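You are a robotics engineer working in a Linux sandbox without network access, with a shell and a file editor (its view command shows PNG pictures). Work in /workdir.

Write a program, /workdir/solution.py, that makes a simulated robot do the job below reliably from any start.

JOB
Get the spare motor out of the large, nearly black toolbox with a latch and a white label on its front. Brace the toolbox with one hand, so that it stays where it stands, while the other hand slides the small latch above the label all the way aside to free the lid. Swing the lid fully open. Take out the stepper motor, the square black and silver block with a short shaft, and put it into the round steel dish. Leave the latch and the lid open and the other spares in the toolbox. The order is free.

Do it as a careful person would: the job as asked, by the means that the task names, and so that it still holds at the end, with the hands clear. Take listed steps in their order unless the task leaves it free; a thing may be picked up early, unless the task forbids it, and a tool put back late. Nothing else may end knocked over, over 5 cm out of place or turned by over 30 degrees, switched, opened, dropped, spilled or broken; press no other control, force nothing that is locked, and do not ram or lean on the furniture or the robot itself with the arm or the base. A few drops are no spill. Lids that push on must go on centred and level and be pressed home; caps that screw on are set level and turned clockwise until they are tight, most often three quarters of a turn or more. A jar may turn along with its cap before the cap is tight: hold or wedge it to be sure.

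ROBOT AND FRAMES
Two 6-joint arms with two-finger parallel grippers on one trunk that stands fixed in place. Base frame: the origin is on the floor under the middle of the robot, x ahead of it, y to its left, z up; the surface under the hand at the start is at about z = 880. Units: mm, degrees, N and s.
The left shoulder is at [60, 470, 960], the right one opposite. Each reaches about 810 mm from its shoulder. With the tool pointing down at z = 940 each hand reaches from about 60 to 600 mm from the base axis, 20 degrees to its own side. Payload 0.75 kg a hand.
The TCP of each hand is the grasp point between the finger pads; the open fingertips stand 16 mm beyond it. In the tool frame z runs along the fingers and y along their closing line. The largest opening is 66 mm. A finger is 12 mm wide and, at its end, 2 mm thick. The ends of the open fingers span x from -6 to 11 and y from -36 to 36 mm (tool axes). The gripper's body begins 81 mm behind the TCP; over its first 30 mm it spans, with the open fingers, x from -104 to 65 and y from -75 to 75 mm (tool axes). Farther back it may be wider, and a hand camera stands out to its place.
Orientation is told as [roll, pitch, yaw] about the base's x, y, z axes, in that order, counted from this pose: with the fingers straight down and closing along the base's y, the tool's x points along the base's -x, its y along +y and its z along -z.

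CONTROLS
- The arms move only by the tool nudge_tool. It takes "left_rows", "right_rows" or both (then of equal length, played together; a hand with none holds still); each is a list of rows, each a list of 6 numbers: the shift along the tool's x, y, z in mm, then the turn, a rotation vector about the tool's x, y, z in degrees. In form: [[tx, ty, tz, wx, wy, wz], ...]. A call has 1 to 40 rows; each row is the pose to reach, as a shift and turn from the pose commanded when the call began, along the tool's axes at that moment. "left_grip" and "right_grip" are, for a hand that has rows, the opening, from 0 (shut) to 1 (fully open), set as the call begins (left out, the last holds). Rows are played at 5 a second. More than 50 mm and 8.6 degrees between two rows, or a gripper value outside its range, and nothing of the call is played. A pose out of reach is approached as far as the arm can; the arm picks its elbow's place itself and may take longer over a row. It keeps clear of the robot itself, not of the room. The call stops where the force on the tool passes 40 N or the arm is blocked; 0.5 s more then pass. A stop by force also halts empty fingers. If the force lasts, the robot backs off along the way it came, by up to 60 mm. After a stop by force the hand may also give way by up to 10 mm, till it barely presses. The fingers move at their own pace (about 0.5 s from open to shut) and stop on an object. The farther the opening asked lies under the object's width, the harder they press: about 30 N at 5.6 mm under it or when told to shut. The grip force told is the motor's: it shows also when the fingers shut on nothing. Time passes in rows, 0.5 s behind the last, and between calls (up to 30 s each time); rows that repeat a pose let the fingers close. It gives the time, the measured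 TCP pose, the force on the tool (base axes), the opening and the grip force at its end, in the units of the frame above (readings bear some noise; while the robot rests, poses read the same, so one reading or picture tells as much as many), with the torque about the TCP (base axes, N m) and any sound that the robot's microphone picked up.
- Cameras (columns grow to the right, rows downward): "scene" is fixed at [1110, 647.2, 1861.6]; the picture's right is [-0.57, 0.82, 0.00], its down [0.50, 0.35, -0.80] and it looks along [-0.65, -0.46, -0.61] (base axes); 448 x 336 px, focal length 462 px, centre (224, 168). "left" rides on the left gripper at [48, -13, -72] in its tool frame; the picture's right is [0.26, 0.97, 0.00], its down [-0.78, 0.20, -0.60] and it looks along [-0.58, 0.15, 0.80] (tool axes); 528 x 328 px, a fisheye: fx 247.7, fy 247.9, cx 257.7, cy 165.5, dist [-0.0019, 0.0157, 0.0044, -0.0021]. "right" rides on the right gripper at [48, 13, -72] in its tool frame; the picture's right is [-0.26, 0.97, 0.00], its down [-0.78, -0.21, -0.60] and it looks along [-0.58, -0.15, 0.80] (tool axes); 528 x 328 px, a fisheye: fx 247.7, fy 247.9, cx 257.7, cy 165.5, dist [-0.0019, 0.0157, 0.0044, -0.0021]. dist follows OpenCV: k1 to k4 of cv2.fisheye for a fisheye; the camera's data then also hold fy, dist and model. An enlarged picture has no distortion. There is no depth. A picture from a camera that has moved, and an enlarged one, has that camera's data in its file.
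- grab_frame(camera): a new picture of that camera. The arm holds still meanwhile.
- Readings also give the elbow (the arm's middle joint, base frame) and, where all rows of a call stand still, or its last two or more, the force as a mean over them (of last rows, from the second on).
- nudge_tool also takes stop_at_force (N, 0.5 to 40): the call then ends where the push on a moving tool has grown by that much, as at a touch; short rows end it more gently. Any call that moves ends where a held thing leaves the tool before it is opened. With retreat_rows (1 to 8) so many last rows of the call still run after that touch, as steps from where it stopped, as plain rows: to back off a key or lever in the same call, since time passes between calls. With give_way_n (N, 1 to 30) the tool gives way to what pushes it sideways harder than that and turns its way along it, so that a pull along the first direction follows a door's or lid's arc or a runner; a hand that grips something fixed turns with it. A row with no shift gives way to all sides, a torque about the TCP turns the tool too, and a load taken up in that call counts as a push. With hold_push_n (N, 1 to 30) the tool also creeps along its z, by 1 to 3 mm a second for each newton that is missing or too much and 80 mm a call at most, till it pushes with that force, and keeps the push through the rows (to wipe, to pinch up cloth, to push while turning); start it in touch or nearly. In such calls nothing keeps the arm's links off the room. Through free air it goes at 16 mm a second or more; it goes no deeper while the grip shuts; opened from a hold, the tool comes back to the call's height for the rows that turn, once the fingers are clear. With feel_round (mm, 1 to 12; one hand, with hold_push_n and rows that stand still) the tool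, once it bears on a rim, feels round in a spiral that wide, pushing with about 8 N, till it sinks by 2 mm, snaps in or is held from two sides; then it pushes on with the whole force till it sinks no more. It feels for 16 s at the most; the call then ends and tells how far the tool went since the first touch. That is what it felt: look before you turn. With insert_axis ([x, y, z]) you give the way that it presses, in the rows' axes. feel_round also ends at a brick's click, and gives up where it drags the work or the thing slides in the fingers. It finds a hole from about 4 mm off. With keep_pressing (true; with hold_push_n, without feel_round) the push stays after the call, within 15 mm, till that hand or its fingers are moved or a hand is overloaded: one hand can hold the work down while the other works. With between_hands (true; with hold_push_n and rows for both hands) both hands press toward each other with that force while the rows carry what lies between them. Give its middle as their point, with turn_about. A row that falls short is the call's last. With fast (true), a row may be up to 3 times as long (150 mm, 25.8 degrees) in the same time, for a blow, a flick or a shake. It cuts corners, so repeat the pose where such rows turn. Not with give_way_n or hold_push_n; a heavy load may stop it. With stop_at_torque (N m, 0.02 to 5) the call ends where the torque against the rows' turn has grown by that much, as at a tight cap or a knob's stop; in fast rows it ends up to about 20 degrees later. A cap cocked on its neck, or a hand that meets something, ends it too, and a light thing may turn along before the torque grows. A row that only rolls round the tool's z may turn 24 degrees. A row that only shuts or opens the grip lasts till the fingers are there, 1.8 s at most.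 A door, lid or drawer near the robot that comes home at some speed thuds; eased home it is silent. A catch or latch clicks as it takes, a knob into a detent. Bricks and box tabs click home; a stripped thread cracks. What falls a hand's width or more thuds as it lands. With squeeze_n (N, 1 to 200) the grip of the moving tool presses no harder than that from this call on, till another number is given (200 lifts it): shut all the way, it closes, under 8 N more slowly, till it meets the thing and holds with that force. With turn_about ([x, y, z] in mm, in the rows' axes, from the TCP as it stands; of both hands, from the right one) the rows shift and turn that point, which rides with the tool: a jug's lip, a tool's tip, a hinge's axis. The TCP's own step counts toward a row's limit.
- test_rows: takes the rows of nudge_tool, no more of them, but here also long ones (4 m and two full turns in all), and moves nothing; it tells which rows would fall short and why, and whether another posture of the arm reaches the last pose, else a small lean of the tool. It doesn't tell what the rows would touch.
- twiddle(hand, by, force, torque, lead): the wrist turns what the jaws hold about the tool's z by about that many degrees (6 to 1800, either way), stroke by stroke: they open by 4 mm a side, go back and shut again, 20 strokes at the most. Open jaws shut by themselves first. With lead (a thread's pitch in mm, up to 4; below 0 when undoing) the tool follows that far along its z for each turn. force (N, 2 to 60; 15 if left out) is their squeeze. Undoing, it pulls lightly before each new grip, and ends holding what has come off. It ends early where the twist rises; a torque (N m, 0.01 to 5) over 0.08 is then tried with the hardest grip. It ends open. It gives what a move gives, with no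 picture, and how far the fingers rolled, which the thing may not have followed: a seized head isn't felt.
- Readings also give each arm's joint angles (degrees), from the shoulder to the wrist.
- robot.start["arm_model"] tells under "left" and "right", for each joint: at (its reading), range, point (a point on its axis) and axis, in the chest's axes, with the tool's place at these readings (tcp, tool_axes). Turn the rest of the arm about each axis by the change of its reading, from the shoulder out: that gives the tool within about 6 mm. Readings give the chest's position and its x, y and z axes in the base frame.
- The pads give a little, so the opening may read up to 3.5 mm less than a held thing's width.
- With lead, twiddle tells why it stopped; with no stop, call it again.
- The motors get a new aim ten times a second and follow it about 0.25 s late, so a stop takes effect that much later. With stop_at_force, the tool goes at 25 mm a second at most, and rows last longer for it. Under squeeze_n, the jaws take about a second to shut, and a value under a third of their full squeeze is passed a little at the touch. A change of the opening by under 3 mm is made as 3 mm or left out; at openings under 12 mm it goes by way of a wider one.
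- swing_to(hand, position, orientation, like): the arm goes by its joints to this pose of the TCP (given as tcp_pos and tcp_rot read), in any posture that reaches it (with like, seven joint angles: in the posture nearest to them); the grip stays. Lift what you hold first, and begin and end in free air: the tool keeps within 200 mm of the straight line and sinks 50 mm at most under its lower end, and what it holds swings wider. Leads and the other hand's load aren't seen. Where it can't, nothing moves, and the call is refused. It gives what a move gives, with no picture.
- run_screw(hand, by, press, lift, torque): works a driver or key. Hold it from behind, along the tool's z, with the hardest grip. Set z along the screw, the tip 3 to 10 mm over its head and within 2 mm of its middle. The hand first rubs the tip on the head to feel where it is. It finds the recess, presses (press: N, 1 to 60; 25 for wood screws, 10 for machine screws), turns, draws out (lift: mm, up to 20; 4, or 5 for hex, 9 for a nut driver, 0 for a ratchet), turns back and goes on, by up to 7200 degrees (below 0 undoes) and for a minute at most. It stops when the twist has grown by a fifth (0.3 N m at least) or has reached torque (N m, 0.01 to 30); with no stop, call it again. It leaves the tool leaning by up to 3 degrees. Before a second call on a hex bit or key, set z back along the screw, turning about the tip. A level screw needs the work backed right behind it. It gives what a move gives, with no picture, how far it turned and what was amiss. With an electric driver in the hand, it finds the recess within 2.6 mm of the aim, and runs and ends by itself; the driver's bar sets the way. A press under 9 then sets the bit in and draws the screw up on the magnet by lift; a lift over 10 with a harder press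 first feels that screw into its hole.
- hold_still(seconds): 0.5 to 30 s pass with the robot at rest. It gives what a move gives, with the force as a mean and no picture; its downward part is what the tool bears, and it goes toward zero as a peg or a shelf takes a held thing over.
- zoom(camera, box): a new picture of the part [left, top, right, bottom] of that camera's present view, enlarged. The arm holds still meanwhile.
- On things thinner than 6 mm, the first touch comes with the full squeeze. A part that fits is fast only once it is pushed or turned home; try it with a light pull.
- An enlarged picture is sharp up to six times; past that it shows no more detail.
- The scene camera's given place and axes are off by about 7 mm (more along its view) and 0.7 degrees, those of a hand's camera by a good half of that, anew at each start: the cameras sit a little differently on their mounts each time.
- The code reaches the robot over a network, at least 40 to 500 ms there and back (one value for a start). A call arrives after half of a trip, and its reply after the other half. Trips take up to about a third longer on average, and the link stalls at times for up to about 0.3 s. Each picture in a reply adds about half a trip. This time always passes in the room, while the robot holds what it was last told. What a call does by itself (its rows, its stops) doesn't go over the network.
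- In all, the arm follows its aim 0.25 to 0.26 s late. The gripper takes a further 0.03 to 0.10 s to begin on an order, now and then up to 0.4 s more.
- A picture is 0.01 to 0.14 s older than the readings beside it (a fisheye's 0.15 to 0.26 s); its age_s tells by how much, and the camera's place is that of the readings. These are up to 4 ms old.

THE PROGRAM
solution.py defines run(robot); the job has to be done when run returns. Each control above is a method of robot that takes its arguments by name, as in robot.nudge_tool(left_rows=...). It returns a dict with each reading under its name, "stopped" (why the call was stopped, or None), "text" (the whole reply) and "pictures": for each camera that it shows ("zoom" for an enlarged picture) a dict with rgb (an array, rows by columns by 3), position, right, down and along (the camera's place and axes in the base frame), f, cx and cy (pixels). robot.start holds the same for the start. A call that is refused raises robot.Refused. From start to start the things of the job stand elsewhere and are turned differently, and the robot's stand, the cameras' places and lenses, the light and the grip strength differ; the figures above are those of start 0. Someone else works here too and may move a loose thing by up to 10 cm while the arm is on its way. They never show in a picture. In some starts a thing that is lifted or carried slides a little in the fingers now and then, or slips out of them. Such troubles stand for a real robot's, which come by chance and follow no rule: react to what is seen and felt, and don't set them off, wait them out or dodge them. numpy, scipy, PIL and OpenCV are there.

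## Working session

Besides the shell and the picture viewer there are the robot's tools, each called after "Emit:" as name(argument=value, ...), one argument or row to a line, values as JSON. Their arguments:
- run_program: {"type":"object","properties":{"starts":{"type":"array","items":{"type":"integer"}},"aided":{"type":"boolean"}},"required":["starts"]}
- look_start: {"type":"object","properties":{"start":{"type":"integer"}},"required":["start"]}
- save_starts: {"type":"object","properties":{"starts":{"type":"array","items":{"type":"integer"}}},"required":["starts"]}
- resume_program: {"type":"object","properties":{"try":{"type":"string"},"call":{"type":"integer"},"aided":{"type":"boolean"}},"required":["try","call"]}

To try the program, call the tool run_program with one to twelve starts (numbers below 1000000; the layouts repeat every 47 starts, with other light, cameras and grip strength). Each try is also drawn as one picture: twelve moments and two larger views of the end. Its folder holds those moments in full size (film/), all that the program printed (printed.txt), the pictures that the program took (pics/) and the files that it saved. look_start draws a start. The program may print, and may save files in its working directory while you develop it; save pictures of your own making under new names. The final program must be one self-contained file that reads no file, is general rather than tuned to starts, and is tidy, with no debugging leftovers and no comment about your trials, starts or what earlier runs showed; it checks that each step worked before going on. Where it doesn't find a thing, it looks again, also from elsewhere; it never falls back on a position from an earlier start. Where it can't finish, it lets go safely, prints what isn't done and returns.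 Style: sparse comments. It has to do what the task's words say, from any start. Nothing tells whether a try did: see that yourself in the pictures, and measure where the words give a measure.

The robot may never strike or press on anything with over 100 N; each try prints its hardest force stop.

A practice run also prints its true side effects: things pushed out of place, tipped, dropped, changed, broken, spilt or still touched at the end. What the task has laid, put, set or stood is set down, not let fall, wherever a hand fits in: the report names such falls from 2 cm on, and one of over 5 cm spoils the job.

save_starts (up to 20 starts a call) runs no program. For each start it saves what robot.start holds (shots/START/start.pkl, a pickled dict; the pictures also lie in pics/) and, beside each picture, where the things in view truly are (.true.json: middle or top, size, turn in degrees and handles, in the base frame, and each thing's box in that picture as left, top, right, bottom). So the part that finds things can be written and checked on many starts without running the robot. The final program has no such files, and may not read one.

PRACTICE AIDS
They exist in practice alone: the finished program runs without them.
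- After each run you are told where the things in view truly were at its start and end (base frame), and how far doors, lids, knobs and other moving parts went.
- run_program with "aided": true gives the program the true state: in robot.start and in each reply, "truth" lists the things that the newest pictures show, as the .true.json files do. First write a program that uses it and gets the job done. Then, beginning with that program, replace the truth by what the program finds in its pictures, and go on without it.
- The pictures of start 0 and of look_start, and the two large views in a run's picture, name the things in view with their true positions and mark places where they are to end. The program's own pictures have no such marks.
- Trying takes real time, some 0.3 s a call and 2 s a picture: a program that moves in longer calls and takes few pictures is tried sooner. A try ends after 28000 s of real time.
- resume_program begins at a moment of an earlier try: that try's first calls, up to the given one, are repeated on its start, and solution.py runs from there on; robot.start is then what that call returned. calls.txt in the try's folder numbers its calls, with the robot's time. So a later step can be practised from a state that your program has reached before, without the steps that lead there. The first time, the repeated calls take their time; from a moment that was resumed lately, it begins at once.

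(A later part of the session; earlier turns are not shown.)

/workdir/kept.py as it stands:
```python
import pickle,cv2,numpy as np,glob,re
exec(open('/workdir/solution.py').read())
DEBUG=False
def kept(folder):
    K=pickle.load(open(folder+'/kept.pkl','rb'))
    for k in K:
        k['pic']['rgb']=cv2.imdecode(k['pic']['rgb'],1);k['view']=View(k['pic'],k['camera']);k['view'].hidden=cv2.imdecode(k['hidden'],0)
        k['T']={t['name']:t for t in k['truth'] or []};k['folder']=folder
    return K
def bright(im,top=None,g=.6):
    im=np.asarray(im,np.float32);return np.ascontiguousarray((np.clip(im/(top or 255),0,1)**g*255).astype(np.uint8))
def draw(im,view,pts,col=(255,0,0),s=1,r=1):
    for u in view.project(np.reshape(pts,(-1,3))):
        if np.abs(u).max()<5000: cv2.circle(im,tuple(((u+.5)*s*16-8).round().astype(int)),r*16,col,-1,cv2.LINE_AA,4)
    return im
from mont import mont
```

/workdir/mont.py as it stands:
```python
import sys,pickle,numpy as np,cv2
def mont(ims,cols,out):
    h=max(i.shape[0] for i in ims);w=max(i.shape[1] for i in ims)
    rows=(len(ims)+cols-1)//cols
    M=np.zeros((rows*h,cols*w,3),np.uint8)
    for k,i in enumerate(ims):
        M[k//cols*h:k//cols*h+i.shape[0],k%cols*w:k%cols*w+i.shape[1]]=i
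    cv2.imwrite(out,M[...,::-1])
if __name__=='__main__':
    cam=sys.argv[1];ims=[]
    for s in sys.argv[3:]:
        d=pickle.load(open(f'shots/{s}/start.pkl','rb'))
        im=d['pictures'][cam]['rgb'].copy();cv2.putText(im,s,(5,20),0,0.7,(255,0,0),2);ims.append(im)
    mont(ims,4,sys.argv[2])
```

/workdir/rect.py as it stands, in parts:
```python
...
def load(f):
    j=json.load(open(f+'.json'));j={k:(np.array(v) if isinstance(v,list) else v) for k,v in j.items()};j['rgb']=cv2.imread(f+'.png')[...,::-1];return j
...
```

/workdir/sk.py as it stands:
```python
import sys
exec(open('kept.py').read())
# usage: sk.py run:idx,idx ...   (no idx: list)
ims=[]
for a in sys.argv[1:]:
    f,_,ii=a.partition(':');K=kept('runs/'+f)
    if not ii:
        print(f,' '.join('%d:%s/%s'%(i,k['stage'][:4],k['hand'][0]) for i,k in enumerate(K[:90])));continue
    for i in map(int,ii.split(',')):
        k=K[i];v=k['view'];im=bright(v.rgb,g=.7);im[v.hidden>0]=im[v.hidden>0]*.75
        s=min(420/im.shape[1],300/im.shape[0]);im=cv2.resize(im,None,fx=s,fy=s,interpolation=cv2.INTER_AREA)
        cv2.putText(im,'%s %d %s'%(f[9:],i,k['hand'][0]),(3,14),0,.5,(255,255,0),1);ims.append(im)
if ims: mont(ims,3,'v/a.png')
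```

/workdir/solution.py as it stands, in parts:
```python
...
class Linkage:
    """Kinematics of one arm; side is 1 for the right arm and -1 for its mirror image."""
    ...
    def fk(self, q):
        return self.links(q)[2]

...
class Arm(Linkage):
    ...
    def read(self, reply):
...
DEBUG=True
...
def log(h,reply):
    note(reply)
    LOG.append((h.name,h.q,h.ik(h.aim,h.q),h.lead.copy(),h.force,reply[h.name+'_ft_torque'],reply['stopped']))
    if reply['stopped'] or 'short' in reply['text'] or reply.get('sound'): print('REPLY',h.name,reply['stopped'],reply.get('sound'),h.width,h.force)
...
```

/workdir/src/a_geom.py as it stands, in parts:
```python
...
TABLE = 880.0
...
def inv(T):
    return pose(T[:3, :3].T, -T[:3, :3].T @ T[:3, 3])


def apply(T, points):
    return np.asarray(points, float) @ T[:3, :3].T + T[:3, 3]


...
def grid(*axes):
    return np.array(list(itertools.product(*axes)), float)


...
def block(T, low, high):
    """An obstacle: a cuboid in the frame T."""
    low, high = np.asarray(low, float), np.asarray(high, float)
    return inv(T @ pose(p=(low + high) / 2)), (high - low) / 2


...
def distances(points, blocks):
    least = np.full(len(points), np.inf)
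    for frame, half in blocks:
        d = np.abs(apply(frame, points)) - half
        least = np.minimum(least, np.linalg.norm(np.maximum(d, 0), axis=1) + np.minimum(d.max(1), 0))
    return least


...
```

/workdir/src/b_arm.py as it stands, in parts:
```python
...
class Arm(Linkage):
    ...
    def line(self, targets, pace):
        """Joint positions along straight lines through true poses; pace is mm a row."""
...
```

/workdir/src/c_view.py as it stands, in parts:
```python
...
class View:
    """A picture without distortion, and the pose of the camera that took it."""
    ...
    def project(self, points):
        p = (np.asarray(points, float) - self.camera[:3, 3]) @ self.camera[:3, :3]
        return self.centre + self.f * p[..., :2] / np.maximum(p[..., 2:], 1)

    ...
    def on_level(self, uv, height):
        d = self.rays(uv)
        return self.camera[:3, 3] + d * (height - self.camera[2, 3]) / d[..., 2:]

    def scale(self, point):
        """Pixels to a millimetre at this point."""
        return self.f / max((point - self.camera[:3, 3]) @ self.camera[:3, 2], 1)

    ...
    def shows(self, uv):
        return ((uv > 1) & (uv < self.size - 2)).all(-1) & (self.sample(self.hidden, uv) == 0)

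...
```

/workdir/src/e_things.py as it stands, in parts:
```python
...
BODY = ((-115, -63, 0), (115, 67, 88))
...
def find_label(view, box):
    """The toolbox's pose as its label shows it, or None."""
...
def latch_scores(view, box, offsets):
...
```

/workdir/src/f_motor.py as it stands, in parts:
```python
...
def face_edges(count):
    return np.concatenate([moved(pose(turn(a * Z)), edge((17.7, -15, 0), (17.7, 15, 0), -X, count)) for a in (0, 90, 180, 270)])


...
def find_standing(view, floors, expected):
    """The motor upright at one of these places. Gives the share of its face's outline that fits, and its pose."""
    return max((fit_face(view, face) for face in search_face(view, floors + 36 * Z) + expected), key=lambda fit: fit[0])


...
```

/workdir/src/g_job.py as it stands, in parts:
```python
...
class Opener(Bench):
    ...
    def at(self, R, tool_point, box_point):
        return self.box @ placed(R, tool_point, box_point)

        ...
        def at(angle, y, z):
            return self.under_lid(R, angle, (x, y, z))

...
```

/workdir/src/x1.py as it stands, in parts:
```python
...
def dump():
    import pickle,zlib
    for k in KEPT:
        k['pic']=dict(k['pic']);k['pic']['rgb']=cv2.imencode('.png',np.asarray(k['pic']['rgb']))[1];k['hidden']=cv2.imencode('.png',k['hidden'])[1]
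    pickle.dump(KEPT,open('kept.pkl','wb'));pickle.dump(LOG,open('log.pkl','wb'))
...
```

View /workdir/v/a.png

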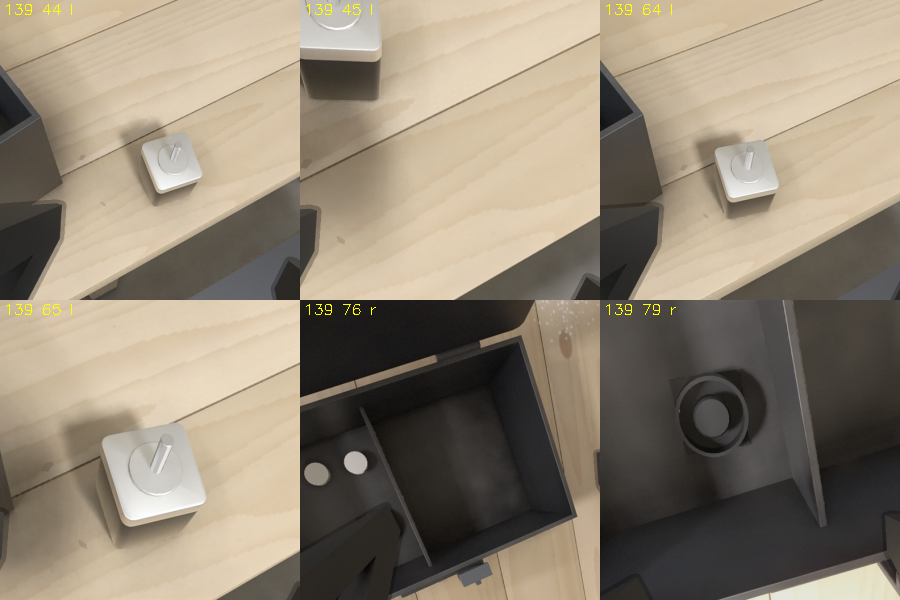

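```bash
cd /workdir; cat > t40.py <<'E'
from kept import *
import sys
for f in sys.argv[1:]:
    K=kept(f);out=[]
    for i,k in enumerate(K):
        if k['stage'] not in('seek','pick') or k['box'] is None: continue
        v=k['view'];box=k['box']
        c=v.on_level(v.size/2,TABLE+40)
        if distances([c],[block(box,*BODY)])[0]>0: continue
        if v.size[0]/v.scale(c)>300: continue
        places=apply(box,grid(np.arange(-102,103,3),np.arange(-48,52,3),[3]))
        places=places[v.shows(v.project(places+36*Z))]
        if len(places)<20: continue
        q,m=find_standing(v,places,[])
        e=face_edges(5)[:,0]
        ins=np.r_[0.8*e,0.55*e];a=v.at(v.light,apply(m,ins),np.nan);b=v.at(v.light,apply(m,1.4*e),np.nan)
        out.append('%d:q%.2f %s in %.0f/%.0f out %.0f'%(i,q,apply(inv(box),m[:3,3])[:2].round().astype(int),np.nanmedian(a),np.nanpercentile(a,80),np.nanmedian(b)))
    print(f[5:],' | '.join(out[:9]))
E
python3 t40.py runs/040_start1{38,39,40,41,42,43,44,45,46} runs/038_start1{19,31,34,35,36} runs/037_start1{18,24,25,26,27,28,29,30,33} 2>&1 | grep -v Warn | cut -c1-420
```

```text
040_start138 23:q0.98 [-84 -23] in 92/105 out 10 | 25:q0.65 [-84 -20] in 70/78 out 14 | 26:q0.77 [-84 -21] in 81/97 out 19
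040_start139 39:q0.98 [-83 -22] in 69/74 out 9 | 41:q0.98 [-84 -21] in 74/81 out 6 | 42:q0.98 [-83 -21] in 99/109 out 9 | 74:q0.34 [-13   2] in 24/27 out 16 | 76:q0.68 [-16 -36] in 32/33 out 13 | 78:q0.32 [-7  9] in 22/26 out 18 | 79:q0.28 [-9 14] in 53/58 out 34 | 88:q0.35 [-42  27] in 15/74 out 12 | 90:q0.31 [-17  22] in 34/68 out 22
040_start140 23:q0.45 [-31 -35] in 20/22 out 17 | 25:q0.52 [-84 -12] in 50/78 out 25 | 26:q0.58 [-85 -10] in 62/80 out 24
040_start141 23:q0.98 [-83 -22] in 78/89 out 7 | 25:q0.98 [-83 -21] in 82/94 out 10 | 26:q0.98 [-83 -21] in 106/123 out 12
040_start142 68:q0.98 [-84 -19] in 101/111 out 10 | 70:q0.82 [-83 -21] in 92/102 out 14 | 71:q0.95 [-82 -21] in 94/101 out 10 | 79:q0.98 [-85 -37] in 96/105 out 14 | 81:q0.98 [-84 -38] in 95/109 out 15 | 82:q0.98 [-83 -37] in 148/177 out 20
040_start143 24:q0.98 [-83 -22] in 75/80 out 9 | 26:q0.98 [-84 -22] in 75/81 out 10 | 27:q0.98 [-83 -20] in 67/71 out 9
040_start144 23:q0.98 [-83 -22] in 103/121 out 10 | 25:q0.98 [-83 -21] in 92/112 out 8 | 26:q0.98 [-82 -21] in 154/194 out 20
040_start145 24:q0.98 [-83 -23] in 132/150 out 18 | 26:q0.98 [-84 -22] in 126/152 out 14 | 27:q0.98 [-83 -20] in 193/246 out 22
040_start146 25:q0.98 [-83 -21] in 97/121 out 12 | 27:q0.95 [-84 -22] in 174/249 out 22 | 28:q0.94 [-84 -20] in 218/254 out 42 | 36:q0.98 [-79 -28] in 113/135 out 12 | 38:q0.95 [-79 -28] in 173/227 out 12 | 39:q0.94 [-80 -27] in 238/255 out 28
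038_start119 24:q0.98 [-84 -21] in 82/88 out 10 | 26:q0.98 [-85 -21] in 87/96 out 14 | 27:q0.98 [-83 -21] in 75/81 out 6
038_start131 25:q0.37 [37 16] in 26/28 out 15 | 26:q0.43 [-71 -21] in 92/102 out 21 | 36:q0.95 [-88  -7] in 96/182 out 3 | 37:q0.89 [-88  -5] in 155/247 out 15 | 45:q0.98 [-90  -4] in 102/130 out 13 | 47:q0.94 [-88  -7] in 102/182 out 3 | 48:q0.88 [-89  -4] in 165/252 out 17 | 56:q0.98 [-91  -4] in 108/140 out 13 | 58:q0.92 [-84 -11] in 89/162 out 3
038_start134 24:q0.98 [-84 -21] in 118/149 out 13 | 26:q0.94 [-83 -21] in 79/93 out 15 | 27:q0.98 [-84 -21] in 84/106 out 17
038_start135 24:q0.98 [-83 -22] in 141/172 out 26 | 26:q0.94 [-83 -22] in 102/137 out 7 | 27:q0.94 [-86 -21] in 183/216 out 19
038_start136 25:q0.98 [-83 -23] in 155/180 out 28 | 27:q0.51 [-84 -15] in 73/94 out 28 | 28:q0.68 [-82 -24] in 82/96 out 26
037_start118 25:q0.98 [-84 -22] in 102/124 out 9 | 27:q0.95 [-83 -22] in 103/128 out 3 | 28:q0.94 [-83 -19] in 186/227 out 11 | 36:q0.98 [-77  -6] in 117/145 out 10 | 38:q0.97 [-77  -5] in 101/135 out 5 | 39:q0.97 [-77  -1] in 195/246 out 19
037_start124 24:q0.98 [-83 -22] in 106/119 out 14 | 26:q0.92 [-84 -22] in 112/186 out 5 | 27:q0.94 [-87 -21] in 180/252 out 15
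037_start125 24:q0.98 [-84 -22] in 118/128 out 12 | 26:q0.98 [-84 -22] in 111/123 out 4 | 27:q0.98 [-82 -21] in 186/210 out 11
037_start126 24:q0.98 [-84 -22] in 124/138 out 15 | 26:q0.98 [-87 -17] in 109/123 out 8 | 27:q0.98 [-85 -21] in 183/207 out 14
037_start127 29:q0.98 [-84 -21] in 125/150 out 17 | 31:q0.94 [-84 -22] in 106/189 out 3 | 32:q0.92 [-84 -21] in 207/254 out 18
037_start128 23:q0.98 [-83 -23] in 100/121 out 18 | 25:q0.94 [-83 -22] in 146/179 out 14 | 26:q0.94 [-84 -24] in 187/237 out 25
037_start129 46:q0.98 [-84 -23] in 138/159 out 6 | 48:q0.98 [-85 -21] in 117/156 out 5 | 49:q0.98 [-83 -25] in 185/249 out 11
037_start130 26:q0.98 [-84 -23] in 83/95 out 10 | 28:q0.95 [-85 -23] in 80/122 out 2 | 29:q0.98 [-83 -21] in 142/194 out 9
037_start133 58:q0.98 [-82 -21] in 115/148 out 12 | 60:q0.95 [-83 -20] in 79/109 out 5 | 61:q0.94 [-86 -22] in 164/232 out 21
```

```bash
cd /workdir; grep -A14 "^== seek" runs/040_start140/out.txt | head -18; python3 sk.py 040_start140:23,25,26 040_start138:25,26 038_start136:27
```

```text
== seek
plan to get a view 2.5
  outline 0.68
  anchor right [ 0.7 10.9 -1. ] [-0.9  1.5 -3.9] 11 4
  motor 0.62 0 [-84.  -19.   38.6] 4
  body 0.65 [-82.9 -24.9  39. ]
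plan to take the motor 13.1
== pick
pick right 22.0 (50, 69, 16) 1.7
  outline 0.8
  anchor right [ -2.4 -11.2   7.1] [3.3 0.1 1.7] 8 4
  motor 0.75 0 [-83.7 -22.1  40.7] 6
  shift [ 2.6  1.6 -1.7] -1.4
  motor 0.75 0 [-84.9 -18.3  39.1] 5
  shift [-0.3 -1.1 -0.1] -0.2
--
== seek
plan to get a view 1.2
```

View /workdir/v/a.png

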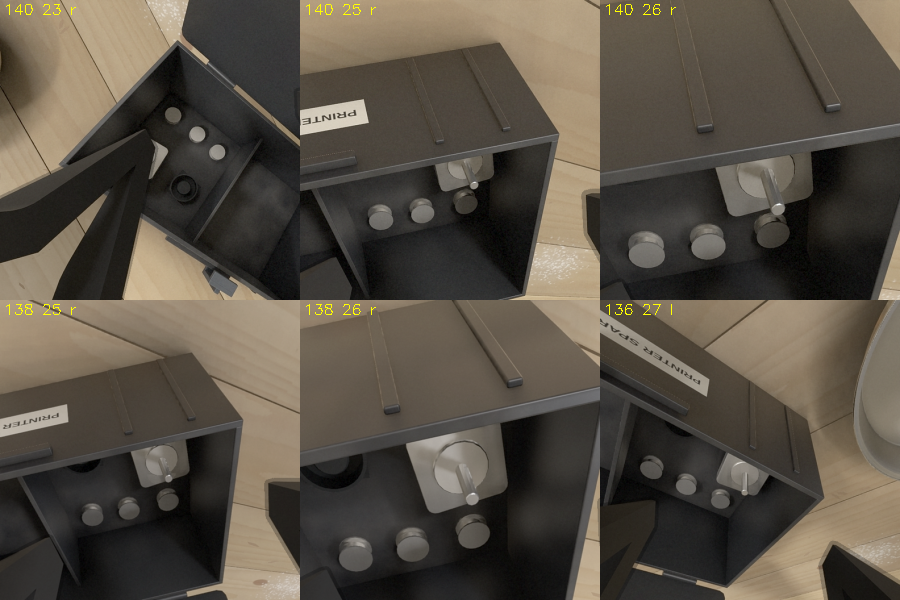

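```bash
cd /workdir; grep -vE "^  (sight|dish|label)|^   latch|^calib" runs/040_start142/out.txt | cut -c1-120 | sed -n 1,62p; cat > t41.py <<'E'
import pickle,sys,numpy as np
exec(open('solution.py').read().split('DEBUG=True')[0]);DEBUG=0
np.set_printoptions(suppress=True,precision=1,linewidth=170)
L=pickle.load(open('runs/%s/log.pkl'%sys.argv[1],'rb'));n=0
for i,l in enumerate(L):
    if l[6] and 'force' in l[6] and l[0]=='left':
        n+=1
        if n>int(sys.argv[2]): break
        for k in [k for k in L[:i+1] if k[0]=='left'][-5:]:
            a=Linkage(-1);print(k[1].round(),a.fk(k[1])[:3,3].round(),'aim-q',(k[2]-k[1]).round(1),'F',k[4].round(),bool(k[6]))
        print()
E
python3 t41.py 040_start142 3; python3 t41.py 040_start179 3
```

```text
== survey
SURVEY box [529. -97.] 5 dish [460. 220.] lid 0
plan to the latch with the toolbox braced 7.0
== latch
latch right (57, 31, 0) brace [-61.  36. -90.] [-72 -22 105]
  anchor right [22.2 23.1 -9.1] [-2.5  0.2  6.7] 33 7
  outline 0.71
  anchor left [30.5 43.   4.6] [0.9 3.7 0.8] 53 4
  anchor right [-0.2  0.5  0.8] [ 0.2 -0.2  0.3] 33 7
REPLY left stopped in row 4 (left hand): the force on the tool passed its limit at 40 N (the readings are from after the
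Setback: stopped in row 4 (left hand): the force on the tool passed its limit at 40 N (the readings are from after the s
== survey
plan to get a view 1.3
  outline 0.74
  anchor right [ 29.9  27.6 -12. ] [-1.7  0.1  6.6] 42 7
  front 0.58
SURVEY box [531. -97.] 5 dish [463. 225.] lid 0
plan to the latch with the toolbox braced 7.2
== latch
latch right (57, 31, 0) brace [-61.  36.  90.] [-72 -22 105]
  anchor right [-3.9  2.   3. ] [-0.7  0.   0.2] 35 7
  outline 0.87
  anchor left [16.2 23.  -5.3] [ 1.8 -0.1  0.1] 29 2
  anchor right [-0.9  0.2  1.2] [ 0.2 -0.2  0.2] 34 7
Setback: the left hand cannot reach
== survey
plan to get a view 1.4
  outline 0.68
  anchor right [ 26.3  23.5 -12. ] [-1.7  0.2  6.2] 37 6
  front 0.59
SURVEY box [528. -99.] 5 dish [460. 219.] lid 0
plan to the latch with the toolbox braced 8.0
== latch
latch right (64, 31, 0) brace [-61.  36.  90.] [-72 -22 105]
  anchor right [-3.5  1.5  0.8] [-0.6  0.4  0.6] 32 7
  outline 0.87
  anchor left [13.4 20.5 -5.7] [ 1.8 -0.2  0.1] 25 2
  anchor right [-1.1  2.   2.2] [-0.2 -0.4 -0.1] 31 7
REPLY left stopped in row 2 (left hand): the force on the tool passed its limit at 40 N (the readings are from after the
Setback: stopped in row 2 (left hand): the force on the tool passed its limit at 40 N (the readings are from after the s
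== survey
plan to get a view 2.4
  outline 0.79
  anchor right [-6.5 15.5 -9.7] [-2.6  0.4  4.3] 19 5
  front 0.62
SURVEY box [ 501. -107.] 3 dish [464. 223.] lid 0
plan to the latch with the toolbox braced 5.1
== latch
latch right (71, 37, 0) brace [-59.  36. -90.] [-50 -22 105]
  anchor right [-2.5 -0.8 -1.7] [-0.2  0.1 -0.3] 19 5
  outline 0.59
  outline 0.54
  outline 0.53
  anchor left [ -9.2  21.9 -11.3] [ 1.4 -1.1 -2.2] 26 3
  anchor right [-0.3 -0.1  1.7] [ 0.  -0.3  0.1] 21 5
Setback: the left hand cannot reach
== survey
plan to get a view 2.4
  outline 0.91
  anchor left [-12.1  15.1  -6.3] [ 2.5  1.5 -1.1] 20 3
  front 0.6
SURVEY box [ 501. -106.] 2 dish [463. 224.] lid 0
[ 38. -13.  69.   3.  96.  -6.] [ 318.  254. 1257.] aim-q [-0.4  0.5 -0.9  0.8 -0.3 -0.5] F [ -8.   8. -16.] False
[52. 27. 41.  4. 57. 85.] [ 442.  -36. 1193.] aim-q [-0.  -0.  -0.5  0.8 -0.3  0.2] F [-10.  14.  -8.] False
[61. 46. 33. -8. 44. 96.] [ 426. -151. 1065.] aim-q [ 0.1 -0.8  0.4  0.4 -1.2  0.1] F [-16.  30.  -9.] False
[61. 47. 33. -8. 44. 95.] [ 426. -150. 1067.] aim-q [-0.1 -1.9  0.8  0.6 -1.  -0. ] F [-7. 13. -7.] False
[61. 44. 35. -7. 45. 95.] [ 420. -143. 1083.] aim-q [ 0.1  1.8 -1.   0.8 -2.7  0.3] F [-0.  0.  1.] True

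[ -1. -19.  91.   0. 109.  -1.] [ 300.  474. 1156.] aim-q [ 1.9 -0.3 -0.7 -1.3  0.7  1.9] F [12. -0.  8.] False
[ 49.  29.  40.   7.  58. -98.] [ 462.  -24. 1188.] aim-q [ 0.3  2.1 -3.4 -0.2  1.1  0.1] F [-18.  22. -16.] False
[ 60.  43.  36.  -3.  45. -85.] [ 422. -140. 1078.] aim-q [ 0.   2.  -3.2  0.2  0.9  0.1] F [-13.  26.  -6.] False
[ 60.  44.  37.  -4.  45. -85.] [ 419. -142. 1071.] aim-q [ 0.  -0.1 -2.7  0.5  1.2 -0.5] F [ 19. -32.  10.] False
[ 61.  42.  38.  -4.  45. -84.] [ 416. -140. 1080.] aim-q [-1.3  3.3 -5.3  2.   1.5 -1.8] F [-6.  9.  0.] True

[59. 49. 35. -4. 39. 97.] [ 444. -152. 1027.] aim-q [ 0.6  3.9  3.2  0.3  1.2 -0.2] F [-2.  8. 25.] False
[59. 49. 35. -4. 40. 96.] [ 444. -152. 1027.] aim-q [ 0.8  3.9  3.3  0.3  1.1 -0.1] F [-2.  9. 26.] False
[59. 50. 35. -4. 40. 96.] [ 445. -152. 1027.] aim-q [1.  3.8 3.5 0.3 1.1 0.1] F [ 3.  2. 28.] False
[59. 50. 35. -4. 39. 97.] [ 446. -152. 1026.] aim-q [1.4 3.8 3.4 0.7 1.3 0.2] F [ 14. -12.  32.] False
[59. 49. 35. -4. 39. 97.] [ 446. -152. 1029.] aim-q [ 1.1  4.   3.1  0.4  1.8 -0. ] F [ 2. -3.  1.] True

[ 38. -13.  70.   3.  95.  -6.] [ 317.  255. 1255.] aim-q [-0.3  0.6 -0.8  0.7 -0.4 -0.7] F [ -9.   8. -15.] False
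[44. 15. 61. -7. 50. 98.] [ 493.   73. 1191.] aim-q [-0.2 -0.2  0.2  0.9 -1.1 -0.2] F [-14.  16. -10.] False
[36. 39. 42.  4. 44. 87.] [ 614.   51. 1084.] aim-q [-0.3 -0.3  0.1  0.6 -0.8 -0.2] F [-25.  17.  -9.] False
[36. 48. 31.  3. 48. 87.] [ 634.   38. 1057.] aim-q [ 0.1 -0.5  0.5  0.5 -0.5 -0.1] F [-30.  23. -10.] False
[36. 48. 33.  3. 45. 87.] [ 634.   37. 1045.] aim-q [ 0.2 -3.6  2.6  0.6 -2.3 -0.4] F [-22.  17. -10.] True

[44. 15. 61. -7. 50. 98.] [ 493.   73. 1191.] aim-q [-0.2 -0.2  0.2  0.9 -1.1 -0.2] F [-14.  16. -10.] False
[36. 39. 42.  4. 44. 87.] [ 614.   51. 1084.] aim-q [-0.3 -0.3  0.1  0.6 -0.8 -0.2] F [-25.  17.  -9.] False
[36. 48. 31.  3. 48. 87.] [ 634.   38. 1057.] aim-q [ 0.1 -0.5  0.5  0.5 -0.5 -0.1] F [-30.  23. -10.] False
[36. 48. 33.  3. 45. 87.] [ 634.   37. 1045.] aim-q [ 0.2 -3.6  2.6  0.6 -2.3 -0.4] F [-22.  17. -10.] True
[36. 48. 33.  4. 45. 87.] [ 634.   35. 1047.] aim-q [-0.1 -1.7  0.6  0.1 -0.2 -0.4] F [-6.  4. -2.] True

[36. 39. 42.  4. 44. 87.] [ 614.   51. 1084.] aim-q [-0.3 -0.3  0.1  0.6 -0.8 -0.2] F [-25.  17.  -9.] False
[36. 48. 31.  3. 48. 87.] [ 634.   38. 1057.] aim-q [ 0.1 -0.5  0.5  0.5 -0.5 -0.1] F [-30.  23. -10.] False
[36. 48. 33.  3. 45. 87.] [ 634.   37. 1045.] aim-q [ 0.2 -3.6  2.6  0.6 -2.3 -0.4] F [-22.  17. -10.] True
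[36. 48. 33.  4. 45. 87.] [ 634.   35. 1047.] aim-q [-0.1 -1.7  0.6  0.1 -0.2 -0.4] F [-6.  4. -2.] True
[36. 46. 35.  4. 45. 87.] [ 632.   40. 1058.] aim-q [-36.3 -66.4  57.   -3.8  63.5 -87.1] F [-28.  21.  -9.] True
```

```bash
cd /workdir; grep -vE "^  (sight|dish|label)|^calib|== latched" runs/040_start179/out.txt | cut -c1-100 | awk '/bear/{p=1} p' | sed -n 1,95p | awk '!/^   latch/ || NR%2==0'; python3 sk.py 040_start179 | tr ' ' '\n' | grep latc | tr '\n' ' '; sed -n '/^def latch_offset/,/^# ---/p' src/e_things.py; sed -n '/^def find_label/,/^def latch/p' src/e_things.py
```

```text
   bear 28 [-6.8  6.4 20.8] [-0.4  1.  -1. ] 
  anchor right [ 0.1  0.  -0. ] [-0.  -0.   0.3] 6 4
  offset 1.0 
  latch start [ -5.5 -73.2  85.5] 0.1 0.37
   latch -0.8 -72.8 83.6 F0.1 r24 brace 0.1 0.2 -0.1 c0.0 p28 r25 
   latch 0.5 -72.6 83.8 F3.2 r12 brace 0.9 0.7 -0.3 c0.3 p28 r26 
   latch 2.7 -72.5 85.4 F3.6 r26 brace 2.1 1.1 -0.5 c0.5 p28 r26 
   latch 3.6 -72.5 85.1 F4.7 r31 brace 2.6 1.3 -0.5 c0.7 p28 r28 
   latch 6.4 -71.8 85.4 F5.3 r34 brace 3.4 2.7 -0.3 c0.8 p28 r31 
   latch 7.5 -71.5 85.6 F8.1 r31 brace 3.7 2.9 -0.3 c1.3 p28 r28 
   latch 9.7 -71.3 85.8 F8.7 r34 brace 3.8 3.0 -0.4 c1.3 p28 r29 
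   latch 12.6 -71.1 85.9 F8.4 r31 brace 4.0 3.0 -0.4 c1.3 p28 r28 
   latch 15.7 -71.1 86.0 F7.2 r36 brace 4.0 3.0 -0.4 c1.3 p28 r29 
   latch 17.8 -70.6 86.4 F9.6 r33 brace 4.2 2.7 -0.3 c1.5 p28 r36 
   latch 21.1 -71.1 86.3 F8.8 r36 brace 4.4 2.7 -0.4 c1.5 p28 r34 
  anchor right [-7.  -1.   0.1] [-0.1 -0.2 -2.1] 8 2
  offset 10.0 
  latch start [  2.9 -74.1  85.5] 0.4 0.37
   latch 6.6 -72.2 85.6 F0.1 r25 brace 3.8 2.6 -0.2 c0.5 p28 r31 
   latch 10.2 -72.4 86.1 F0.1 r25 brace 3.8 2.6 -0.2 c0.5 p28 r31 
   latch 14.2 -71.7 85.1 F0.1 r25 brace 3.8 2.6 -0.1 c0.5 p28 r30 
   latch 16.1 -70.2 84.9 F1.5 r29 brace 3.9 2.7 -0.1 c0.5 p28 r30 
   latch 17.8 -70.8 85.0 F4.3 r6 brace 4.3 2.7 -0.2 c0.9 p28 r33 
   latch 19.5 -70.6 85.0 F6.2 r25 brace 4.7 2.6 -0.3 c1.2 p28 r27 
  anchor right [-1.7 -1.  -0.2] [ 0.1  0.1 -0.3] 9 2
  offset 12.25 
  latch start [  4.6 -74.   85.1] 0.5 0.37
   latch 8.0 -72.9 85.5 F0.1 r25 brace 4.2 2.7 -0.2 c0.6 p28 r26 
   latch 11.2 -72.9 85.5 F0.1 r25 brace 4.1 2.7 -0.2 c0.6 p28 r27 
   latch 14.5 -72.8 85.4 F0.1 r26 brace 4.1 2.7 -0.2 c0.6 p28 r25 
   latch 17.8 -73.4 85.3 F0.1 r27 brace 4.1 2.7 -0.2 c0.6 p28 r27 
   latch 21.7 -74.1 86.5 F0.1 r27 brace 3.8 2.7 -0.2 c0.6 p28 r27 
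   latch 24.5 -72.5 85.8 F0.1 r28 brace 3.8 2.7 -0.2 c0.6 p28 r26 
   latch 27.3 -72.3 85.7 F0.1 r28 brace 3.6 2.6 -0.2 c0.6 p28 r27 
   latch 30.5 -72.2 85.6 F0.1 r30 brace 3.6 2.6 -0.2 c0.6 p28 r27 
   latch 34.1 -72.9 85.7 F0.1 r30 brace 3.5 2.7 -0.2 c0.6 p28 r28 
  anchor right [ 1.   0.2 -0.1] [0.1 0.1 0.1] 9 2
  offset 12.5 
  latch start [  4.7 -73.9  85.2] 0.0 0.37
   latch 6.0 -73.0 84.6 F0.1 r22 brace 3.3 2.7 -0.2 c0.5 p28 r26 
   latch 10.5 -74.2 86.1 F0.1 r26 brace 3.3 2.8 -0.2 c0.5 p28 r28 
   latch 12.5 -72.7 84.7 F0.5 r27 brace 3.3 2.7 -0.2 c0.5 p28 r29 
   latch 14.7 -72.9 85.2 F0.5 r25 brace 3.2 2.8 -0.2 c0.5 p28 r29 
   latch 16.1 -72.5 85.0 F1.6 r26 brace 3.2 2.7 -0.2 c0.5 p28 r28 
REPLY left stopped in row 2 (left hand): the force on the tool passed its limit at 40 N (the reading
   bear 26 [ 3.2 -2.5 25.6] [-0.7  1.3 -1.3] 
  anchor right [-1.2 -0.7  0.4] [-0.1 -0.1 -0.4] 10 2
  offset 12.25 
Setback: the latch is not all the way aside
== survey
plan to get a view 3.6
  outline 0.76
  anchor left [-3.  -0.4 -3.4] [-0.6  3.4  1.9] 5 4
  front 0.56
SURVEY box [564.  27.] 33 dish [322. 129.] lid 0
plan to the latch with the toolbox braced 22.8
== latch
latch right (36, 18, 0) brace [-71.  36.  90.] [ 50 -22 105]
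  anchor right [8.2 6.3 8.4] [ 2.8 -1.5  2.1] 13 4
  outline 0.83
  anchor left [8.6 4.  4.9] [-1.9 -0.3 -1.4] 10 4
  anchor right [-0.7 -0.3 -2.2] [-0.3  0.5  0.5] 11 4
8:latc/r 9:latc/l 10:latc/r 18:latc/r 19:latc/l 20:latc/r 28:latc/r 29:latc/l 30:latc/r 31:latc/r 32:latc/r 33:latc/r 34:latc/r 35:latc/r 43:latc/r 44:latc/l 45:latc/r 46:latc/r 47:latc/r 48:latc/r 49:latc/r 50:latc/r 58:latc/r 59:latc/l 60:latc/r 61:latc/r 62:latc/r 63:latc/r 64:latc/r 65:latc/r 73:latc/r 74:latc/l 75:latc/r 76:latc/r 77:latc/r 78:latc/r 79:latc/r 80:latc/r def latch_offset(view, box):
    """How far the latch stands aside, from the edges of its paler, bluer plate and of its thumb ridge."""
    offsets = np.arange(-2, LATCH_TRAVEL + 3, 0.25)
    return offsets[latch_scores(view, box, offsets).argmax()]


# ---------------------------------------------------------------- the dish
def find_label(view, box):
    """The toolbox's pose as its label shows it, or None."""
    want = view.project(apply(box, LABEL))
    area = cv2.contourArea(want.astype(np.float32))
    low, high = np.percentile(view.tone, [10, 99.5])
    quads = []
    for level in (0.3, 0.45, 0.6, 0.75, 0.88):
        bright = ((view.tone > low + level * (high - low)) & (view.hidden == 0)).astype(np.uint8)
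        for contour in cv2.findContours(bright, cv2.RETR_LIST, cv2.CHAIN_APPROX_SIMPLE)[0]:
            hull = cv2.convexHull(contour)
            if len(hull) >= 4 and 0.4 * area < cv2.contourArea(contour) < 2.5 * area:
                quad = cv2.approxPolyN(hull, 4).reshape(-1, 2).astype(float)
                quads += [np.roll(q, k, 0) for q in (quad, quad[::-1]) for k in range(4) if len(q) == 4]
    quads.sort(key=lambda q: np.abs(q - q.mean(0) - want + want.mean(0)).mean())
    middle = LABEL.mean(0)
    label, shape = box @ pose(p=middle), LABEL - middle
    edges = outline(shape, (24, 12, 24, 12))
    starts = [least_squares(lambda x: np.r_[(view.project(apply(nudged(label, x), shape)) - quad).ravel(), x[3:] / 3], np.zeros(6)).x
              for quad in quads[:4]]
    for x, reaches in [(x, (6, 3, 2)) for x in starts] + [(np.zeros(6), (24, 12, 6, 3, 2))]:
        x, shown, good = fit_edges(view, lambda x: moved(nudged(label, x), edges), x, [200, 200, 200, 8, 8, 8], reaches, 0.25)
        if good.sum() > 0.88 * shown.sum() and min(side.sum() for side in np.split(good, (24, 36, 60))) >= 3:
            return nudged(label, x) @ pose(p=-middle)
    return None


def latch_scores(view, box, offsets):
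```

```bash
cd /workdir; sed -n '/^def latch_scores/,/^def latch_offset/p' src/e_things.py; python3 sk.py 040_start179:31,32,33,35,48,78
```

```text
def latch_scores(view, box, offsets):
    def at(image, points):
        return view.at(image, apply(box, offsets[:, None, None] * X + points), np.nan)

    score = 0
    for x, y, low, high in ((-11, -73.5, 74, 94), (11, -73.5, 74, 94), (-11, -69.5, 78, 91), (-2.2, -73.5, 76, 90), (-2.2, -78.5, 76, 90),
                            (2.2, -78.5, 76, 90)):
        line = grid([x], [y], np.arange(low, high))
        aside = 1.5 * X / np.linalg.norm(np.diff(view.project(apply(box, [line[0], line[0] + X])), axis=0))
        score += np.minimum(np.abs(np.nan_to_num(at(view.tone, line + aside) - at(view.tone, line - aside)).mean(1)), 0.2)
    for z in (73, 94.5):
        line = grid(np.arange(-10, 11), [-73.5], [z])
        score += np.minimum(np.abs(np.nan_to_num(at(view.tone, line + 1.5 * Z) - at(view.tone, line - 1.5 * Z))), 0.25).mean(1)
    face = at(view.tone / 2 - 2 * view.warmth, np.r_[grid(np.arange(-10, 11), [-73.5], np.arange(75, 96, 2)), grid([-11], [-72, -71], np.arange(75, 95))])
    return score + np.nan_to_num(np.clip(face - np.nanmedian(face), -0.3, 0.3)).mean(1)


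def latch_offset(view, box):
```

View /workdir/v/a.png

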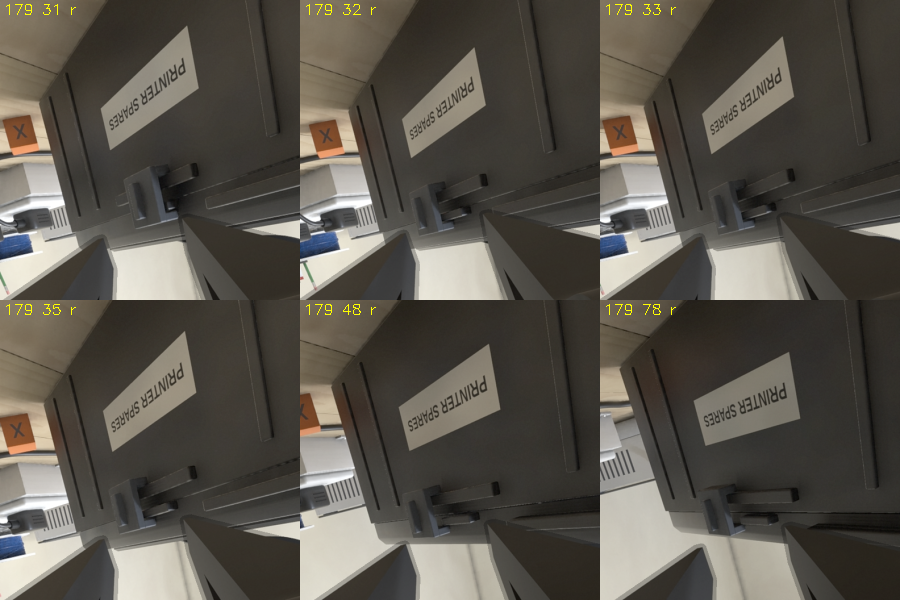

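```bash
cd /workdir; cat > t42.py <<'E'
from kept import *
import sys
ims=[]
for a in sys.argv[1:]:
  f,_,ii=a.partition(':');K=kept('runs/'+f)
  for i in map(int,ii.split(',')):
    k=K[i];v=k['view'];box=find_label(v,k['box'])
    offs=np.arange(-2,29,.25);sc=latch_scores(v,box,offs);o=offs[sc.argmax()]
    print(i,'eye',apply(inv(box),v.camera[:3,3]).round(),'off',o,k['T'].get('spares case latch',{}).get('now'),' '.join('%.2f'%s for s in sc[::8]))
    c=v.project(apply(box,(13,-73,84)));r=int(30*v.scale(apply(box,(13,-73,84))));s=220/r
    im=bright(v.rgb,top=110,g=.8);M=np.array([[s,0,220-s*c[0]],[0,s,180-s*c[1]]]);im=cv2.warpAffine(im,M,(440,360),flags=cv2.INTER_CUBIC)
    def ln(p,q,col):
        u=(v.project(apply(box,np.array([p,q],float)+(o,0,0)))@M[:,:2].T+M[:,2]).round().astype(int);cv2.line(im,tuple(u[0]),tuple(u[1]),col,1)
    for x,y,lo,hi in ((-11,-73.5,74,94),(11,-73.5,74,94),(-11,-69.5,78,91)): ln((x,y,lo),(x,y,hi),(255,0,0))
    for x,y,lo,hi in ((-2.2,-73.5,76,90),(-2.2,-78.5,76,90),(2.2,-78.5,76,90)): ln((x,y,lo),(x,y,hi),(0,255,0))
    ims.append(im)
mont(ims,3,'v/a.png')
E
python3 t42.py 040_start179:31,32,33,35,48,78
```

```text
31 eye [-143. -165.   96.] off 1.0 None 0.87 0.89 0.73 0.52 0.83 0.45 0.42 0.39 0.54 0.38 0.19 0.26 0.25 0.10 0.14 0.30
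32 eye [-154. -158.   93.] off 10.0 None 0.39 0.54 0.76 0.55 0.59 0.58 0.90 0.72 0.83 0.71 0.64 0.47 0.44 0.80 0.57 0.65
33 eye [-148. -163.   94.] off 12.25 None 0.40 0.40 0.49 0.72 0.48 0.60 0.58 0.89 0.59 0.75 0.67 0.61 0.52 0.43 0.71 0.45
35 eye [-148. -163.   96.] off 12.25 None 0.39 0.44 0.50 0.73 0.49 0.63 0.58 0.87 0.58 0.72 0.65 0.62 0.53 0.42 0.68 0.46
48 eye [-149. -165.   72.] off 18.5 None 0.63 0.57 0.68 0.52 0.49 0.59 0.86 0.61 0.72 0.64 0.90 0.68 0.84 0.69 0.64 0.62
78 eye [-150. -166.   53.] off 21.0 None 0.58 0.50 0.42 0.66 0.44 0.45 0.50 0.79 0.62 0.64 0.64 0.89 0.79 0.84 0.98 0.77
```

View /workdir/v/a.png

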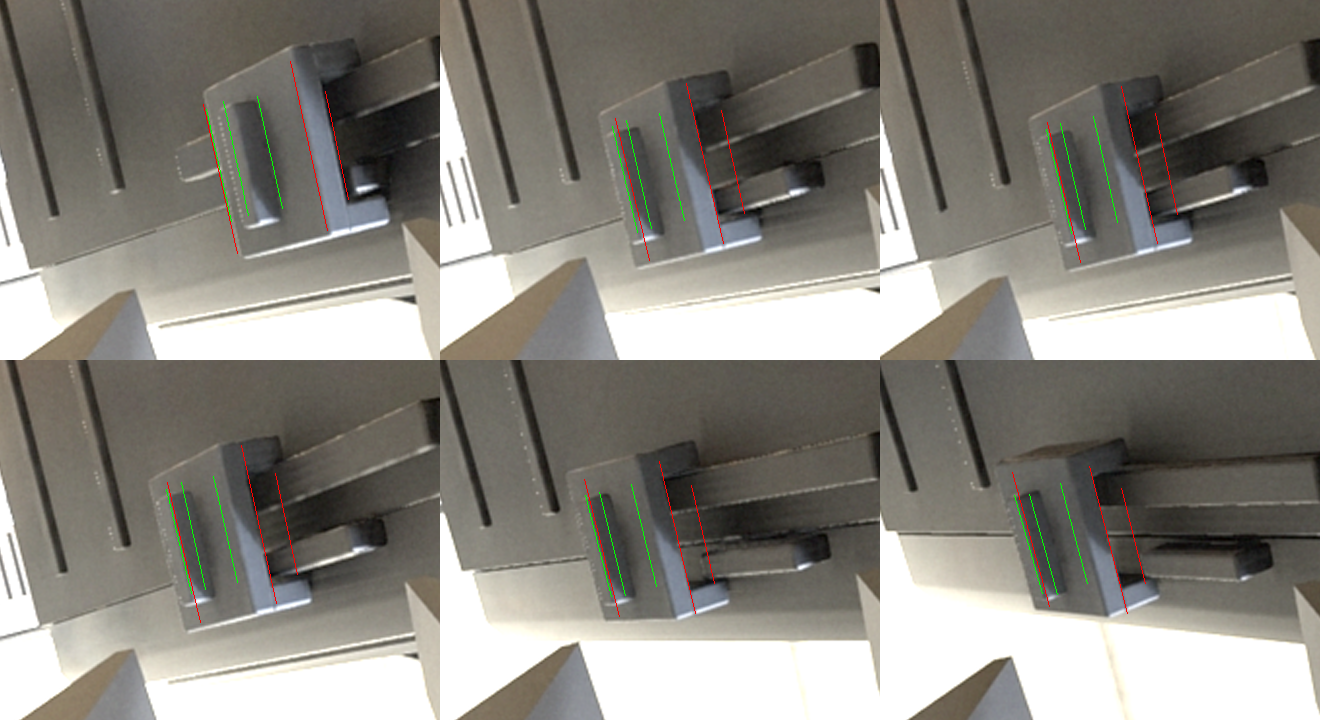

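```bash
cd /workdir; cat > t43.py <<'E'
from kept import *
D=[]
for f in sorted(glob.glob('runs/0[23][0-9]_*'))+glob.glob('runs/040_*'):
    if int(f[5:8])<26: continue
    try: K=kept(f)
    except Exception as e: continue
    for i,k in enumerate(K):
        if not k['stage'].startswith('latch') or k['box'] is None: continue
        v=k['view']
        if np.linalg.norm(apply(k['box'],(12,-70,84))-v.camera[:3,3])>215: continue
        try: box=find_label(v,k['box'])
        except Exception: box=None
        if box is None: continue
        t=k['T'].get('spares case latch',{}).get('now')
        if '179' in f: t={31:0,32:17,33:18.5,34:18.5,35:18.5,48:25.5,78:26,79:26,80:26,63:26,64:26}.get(i)
        if t is None: continue
        p=dict(k['pic']);D.append((f[5:],i,p,v.camera,v.hidden,box,t))
pickle.dump(D,open('/tmp/latch.pkl','wb'));print(len(D))
E
time python3 t43.py
cat > t44.py <<'E'
from kept import *
import warnings;warnings.simplefilter('ignore')
D=pickle.load(open('/tmp/latch.pkl','rb'));offs=np.arange(-2,29,.25);F=[]
for f,i,p,cam,hid,box,t in D:
    view=View(p,cam);view.hidden=hid
    def at(image, points): return view.at(image, apply(box, offs[:, None, None] * X + points), np.nan)
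    def step(x,y,low,high):
        line = grid([x], [y], np.arange(low, high))
        aside = 1.5 * X / np.linalg.norm(np.diff(view.project(apply(box, [line[0], line[0] + X])), axis=0))
        return np.nan_to_num(at(view.tone, line + aside) - at(view.tone, line - aside)).mean(1)
    flat=np.array([np.minimum(np.abs(step(x,-73.5,76,92)),.2) for x in np.arange(-8.5,-3.9,.75)])
    F.append((f,i,t,apply(inv(box),cam[:3,3]),latch_scores(view,box,offs),flat))
pickle.dump(F,open('/tmp/latchF.pkl','wb'))
for w in (0,1,2,3):
    e=[];m=[]
    for f,i,t,eye,sc,flat in F:
        s=sc-w*flat.max(0);o=offs[s.argmax()];e.append(o-t);m.append(s[np.abs(offs-t)<2].max()-s[np.abs(offs-t)>3].max())
    e=np.array(e);m=np.array(m)
    print(w,'bad',(np.abs(e)>2).sum(),'of',len(e),'margin pct',np.percentile(m,[1,5,20,50]).round(2),[(F[k][0],F[k][1],F[k][2],round(e[k],1)) for k in np.where(np.abs(e)>1.2)[0]])
E
python3 t44.py
```

```text
213
0 bad 16 of 213 margin pct [-0.13 -0.06  0.46  0.63] [('037_start132', 12, 1.5, np.float64(10.0)), ('037_start132', 14, 11.7, np.float64(7.6)), ('037_start132', 23, 21.3, np.float64(-12.6)), ('037_start132', 25, 21.3, np.float64(2.9)), ('037_start132', 26, 21.3, np.float64(2.7)), ('038_start132', 22, 26.0, np.float64(-1.8)), ('038_start132', 23, 26.0, np.float64(1.5)), ('038_start132', 77, 26.0, np.float64(1.5)), ('038_start132', 95, 26.0, np.float64(2.0)), ('038_start132', 113, 26.0, np.float64(2.2)), ('040_start179', 32, 17, np.float64(-7.0)), ('040_start179', 33, 18.5, np.float64(-6.2)), ('040_start179', 34, 18.5, np.float64(-6.0)), ('040_start179', 35, 18.5, np.float64(-6.2)), ('040_start179', 48, 25.5, np.float64(-7.0)), ('040_start179', 63, 26, np.float64(-5.5)), ('040_start179', 64, 26, np.float64(-5.2)), ('040_start179', 78, 26, np.float64(-5.0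)), ('040_start179', 79, 26, np.float64(-5.0)), ('040_start179', 80, 26, np.float64(-5.0))]
1 bad 14 of 213 margin pct [-0.13 -0.03  0.5   0.67] [('037_start132', 12, 1.5, np.float64(10.0)), ('037_start132', 23, 21.3, np.float64(-12.6)), ('037_start132', 25, 21.3, np.float64(2.9)), ('037_start132', 26, 21.3, np.float64(1.7)), ('038_start132', 22, 26.0, np.float64(-1.2)), ('038_start132', 23, 26.0, np.float64(1.5)), ('038_start132', 77, 26.0, np.float64(1.5)), ('038_start132', 95, 26.0, np.float64(2.0)), ('038_start132', 113, 26.0, np.float64(2.2)), ('040_start179', 32, 17, np.float64(-7.0)), ('040_start179', 33, 18.5, np.float64(-6.2)), ('040_start179', 34, 18.5, np.float64(-6.0)), ('040_start179', 35, 18.5, np.float64(-6.2)), ('040_start179', 48, 25.5, np.float64(-7.0)), ('040_start179', 63, 26, np.float64(-5.5)), ('040_start179', 64, 26, np.float64(-5.2)), ('040_start179', 78, 26, np.float64(-5.0)), ('040_start179', 79, 26, np.float64(-5.0)), ('040_start179', 80, 26, np.float64(-5.0))]
2 bad 10 of 213 margin pct [-0.13  0.    0.51  0.67] [('037_start132', 12, 1.5, np.float64(10.0)), ('037_start132', 25, 21.3, np.float64(1.7)), ('038_start132', 22, 26.0, np.float64(-1.2)), ('038_start132', 77, 26.0, np.float64(1.5)), ('038_start132', 95, 26.0, np.float64(1.8)), ('038_start132', 113, 26.0, np.float64(1.2)), ('040_start179', 32, 17, np.float64(-7.0)), ('040_start179', 33, 18.5, np.float64(-6.2)), ('040_start179', 34, 18.5, np.float64(-15.0)), ('040_start179', 35, 18.5, np.float64(-1.8)), ('040_start179', 48, 25.5, np.float64(-7.0)), ('040_start179', 63, 26, np.float64(-5.5)), ('040_start179', 64, 26, np.float64(-5.2)), ('040_start179', 78, 26, np.float64(-5.0)), ('040_start179', 79, 26, np.float64(-5.0)), ('040_start179', 80, 26, np.float64(-5.0))]
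3 bad 11 of 213 margin pct [-0.12  0.01  0.48  0.65] [('037_start132', 10, 0.0, np.float64(21.5)), ('037_start132', 13, 1.8, np.float64(19.0)), ('037_start132', 25, 21.3, np.float64(-10.3)), ('038_start132', 22, 26.0, np.float64(-1.2)), ('038_start132', 77, 26.0, np.float64(1.5)), ('038_start132', 95, 26.0, np.float64(1.8)), ('038_start132', 113, 26.0, np.float64(1.2)), ('040_start179', 32, 17, np.float64(-3.0)), ('040_start179', 33, 18.5, np.float64(-6.0)), ('040_start179', 34, 18.5, np.float64(-15.0)), ('040_start179', 35, 18.5, np.float64(-1.8)), ('040_start179', 48, 25.5, np.float64(-7.0)), ('040_start179', 63, 26, np.float64(-5.5)), ('040_start179', 64, 26, np.float64(-5.2)), ('040_start179', 79, 26, np.float64(-5.0)), ('040_start179', 80, 26, np.float64(-5.0))]
real	0m37.701s
user	0m35.608s
sys	0m2.439s
```

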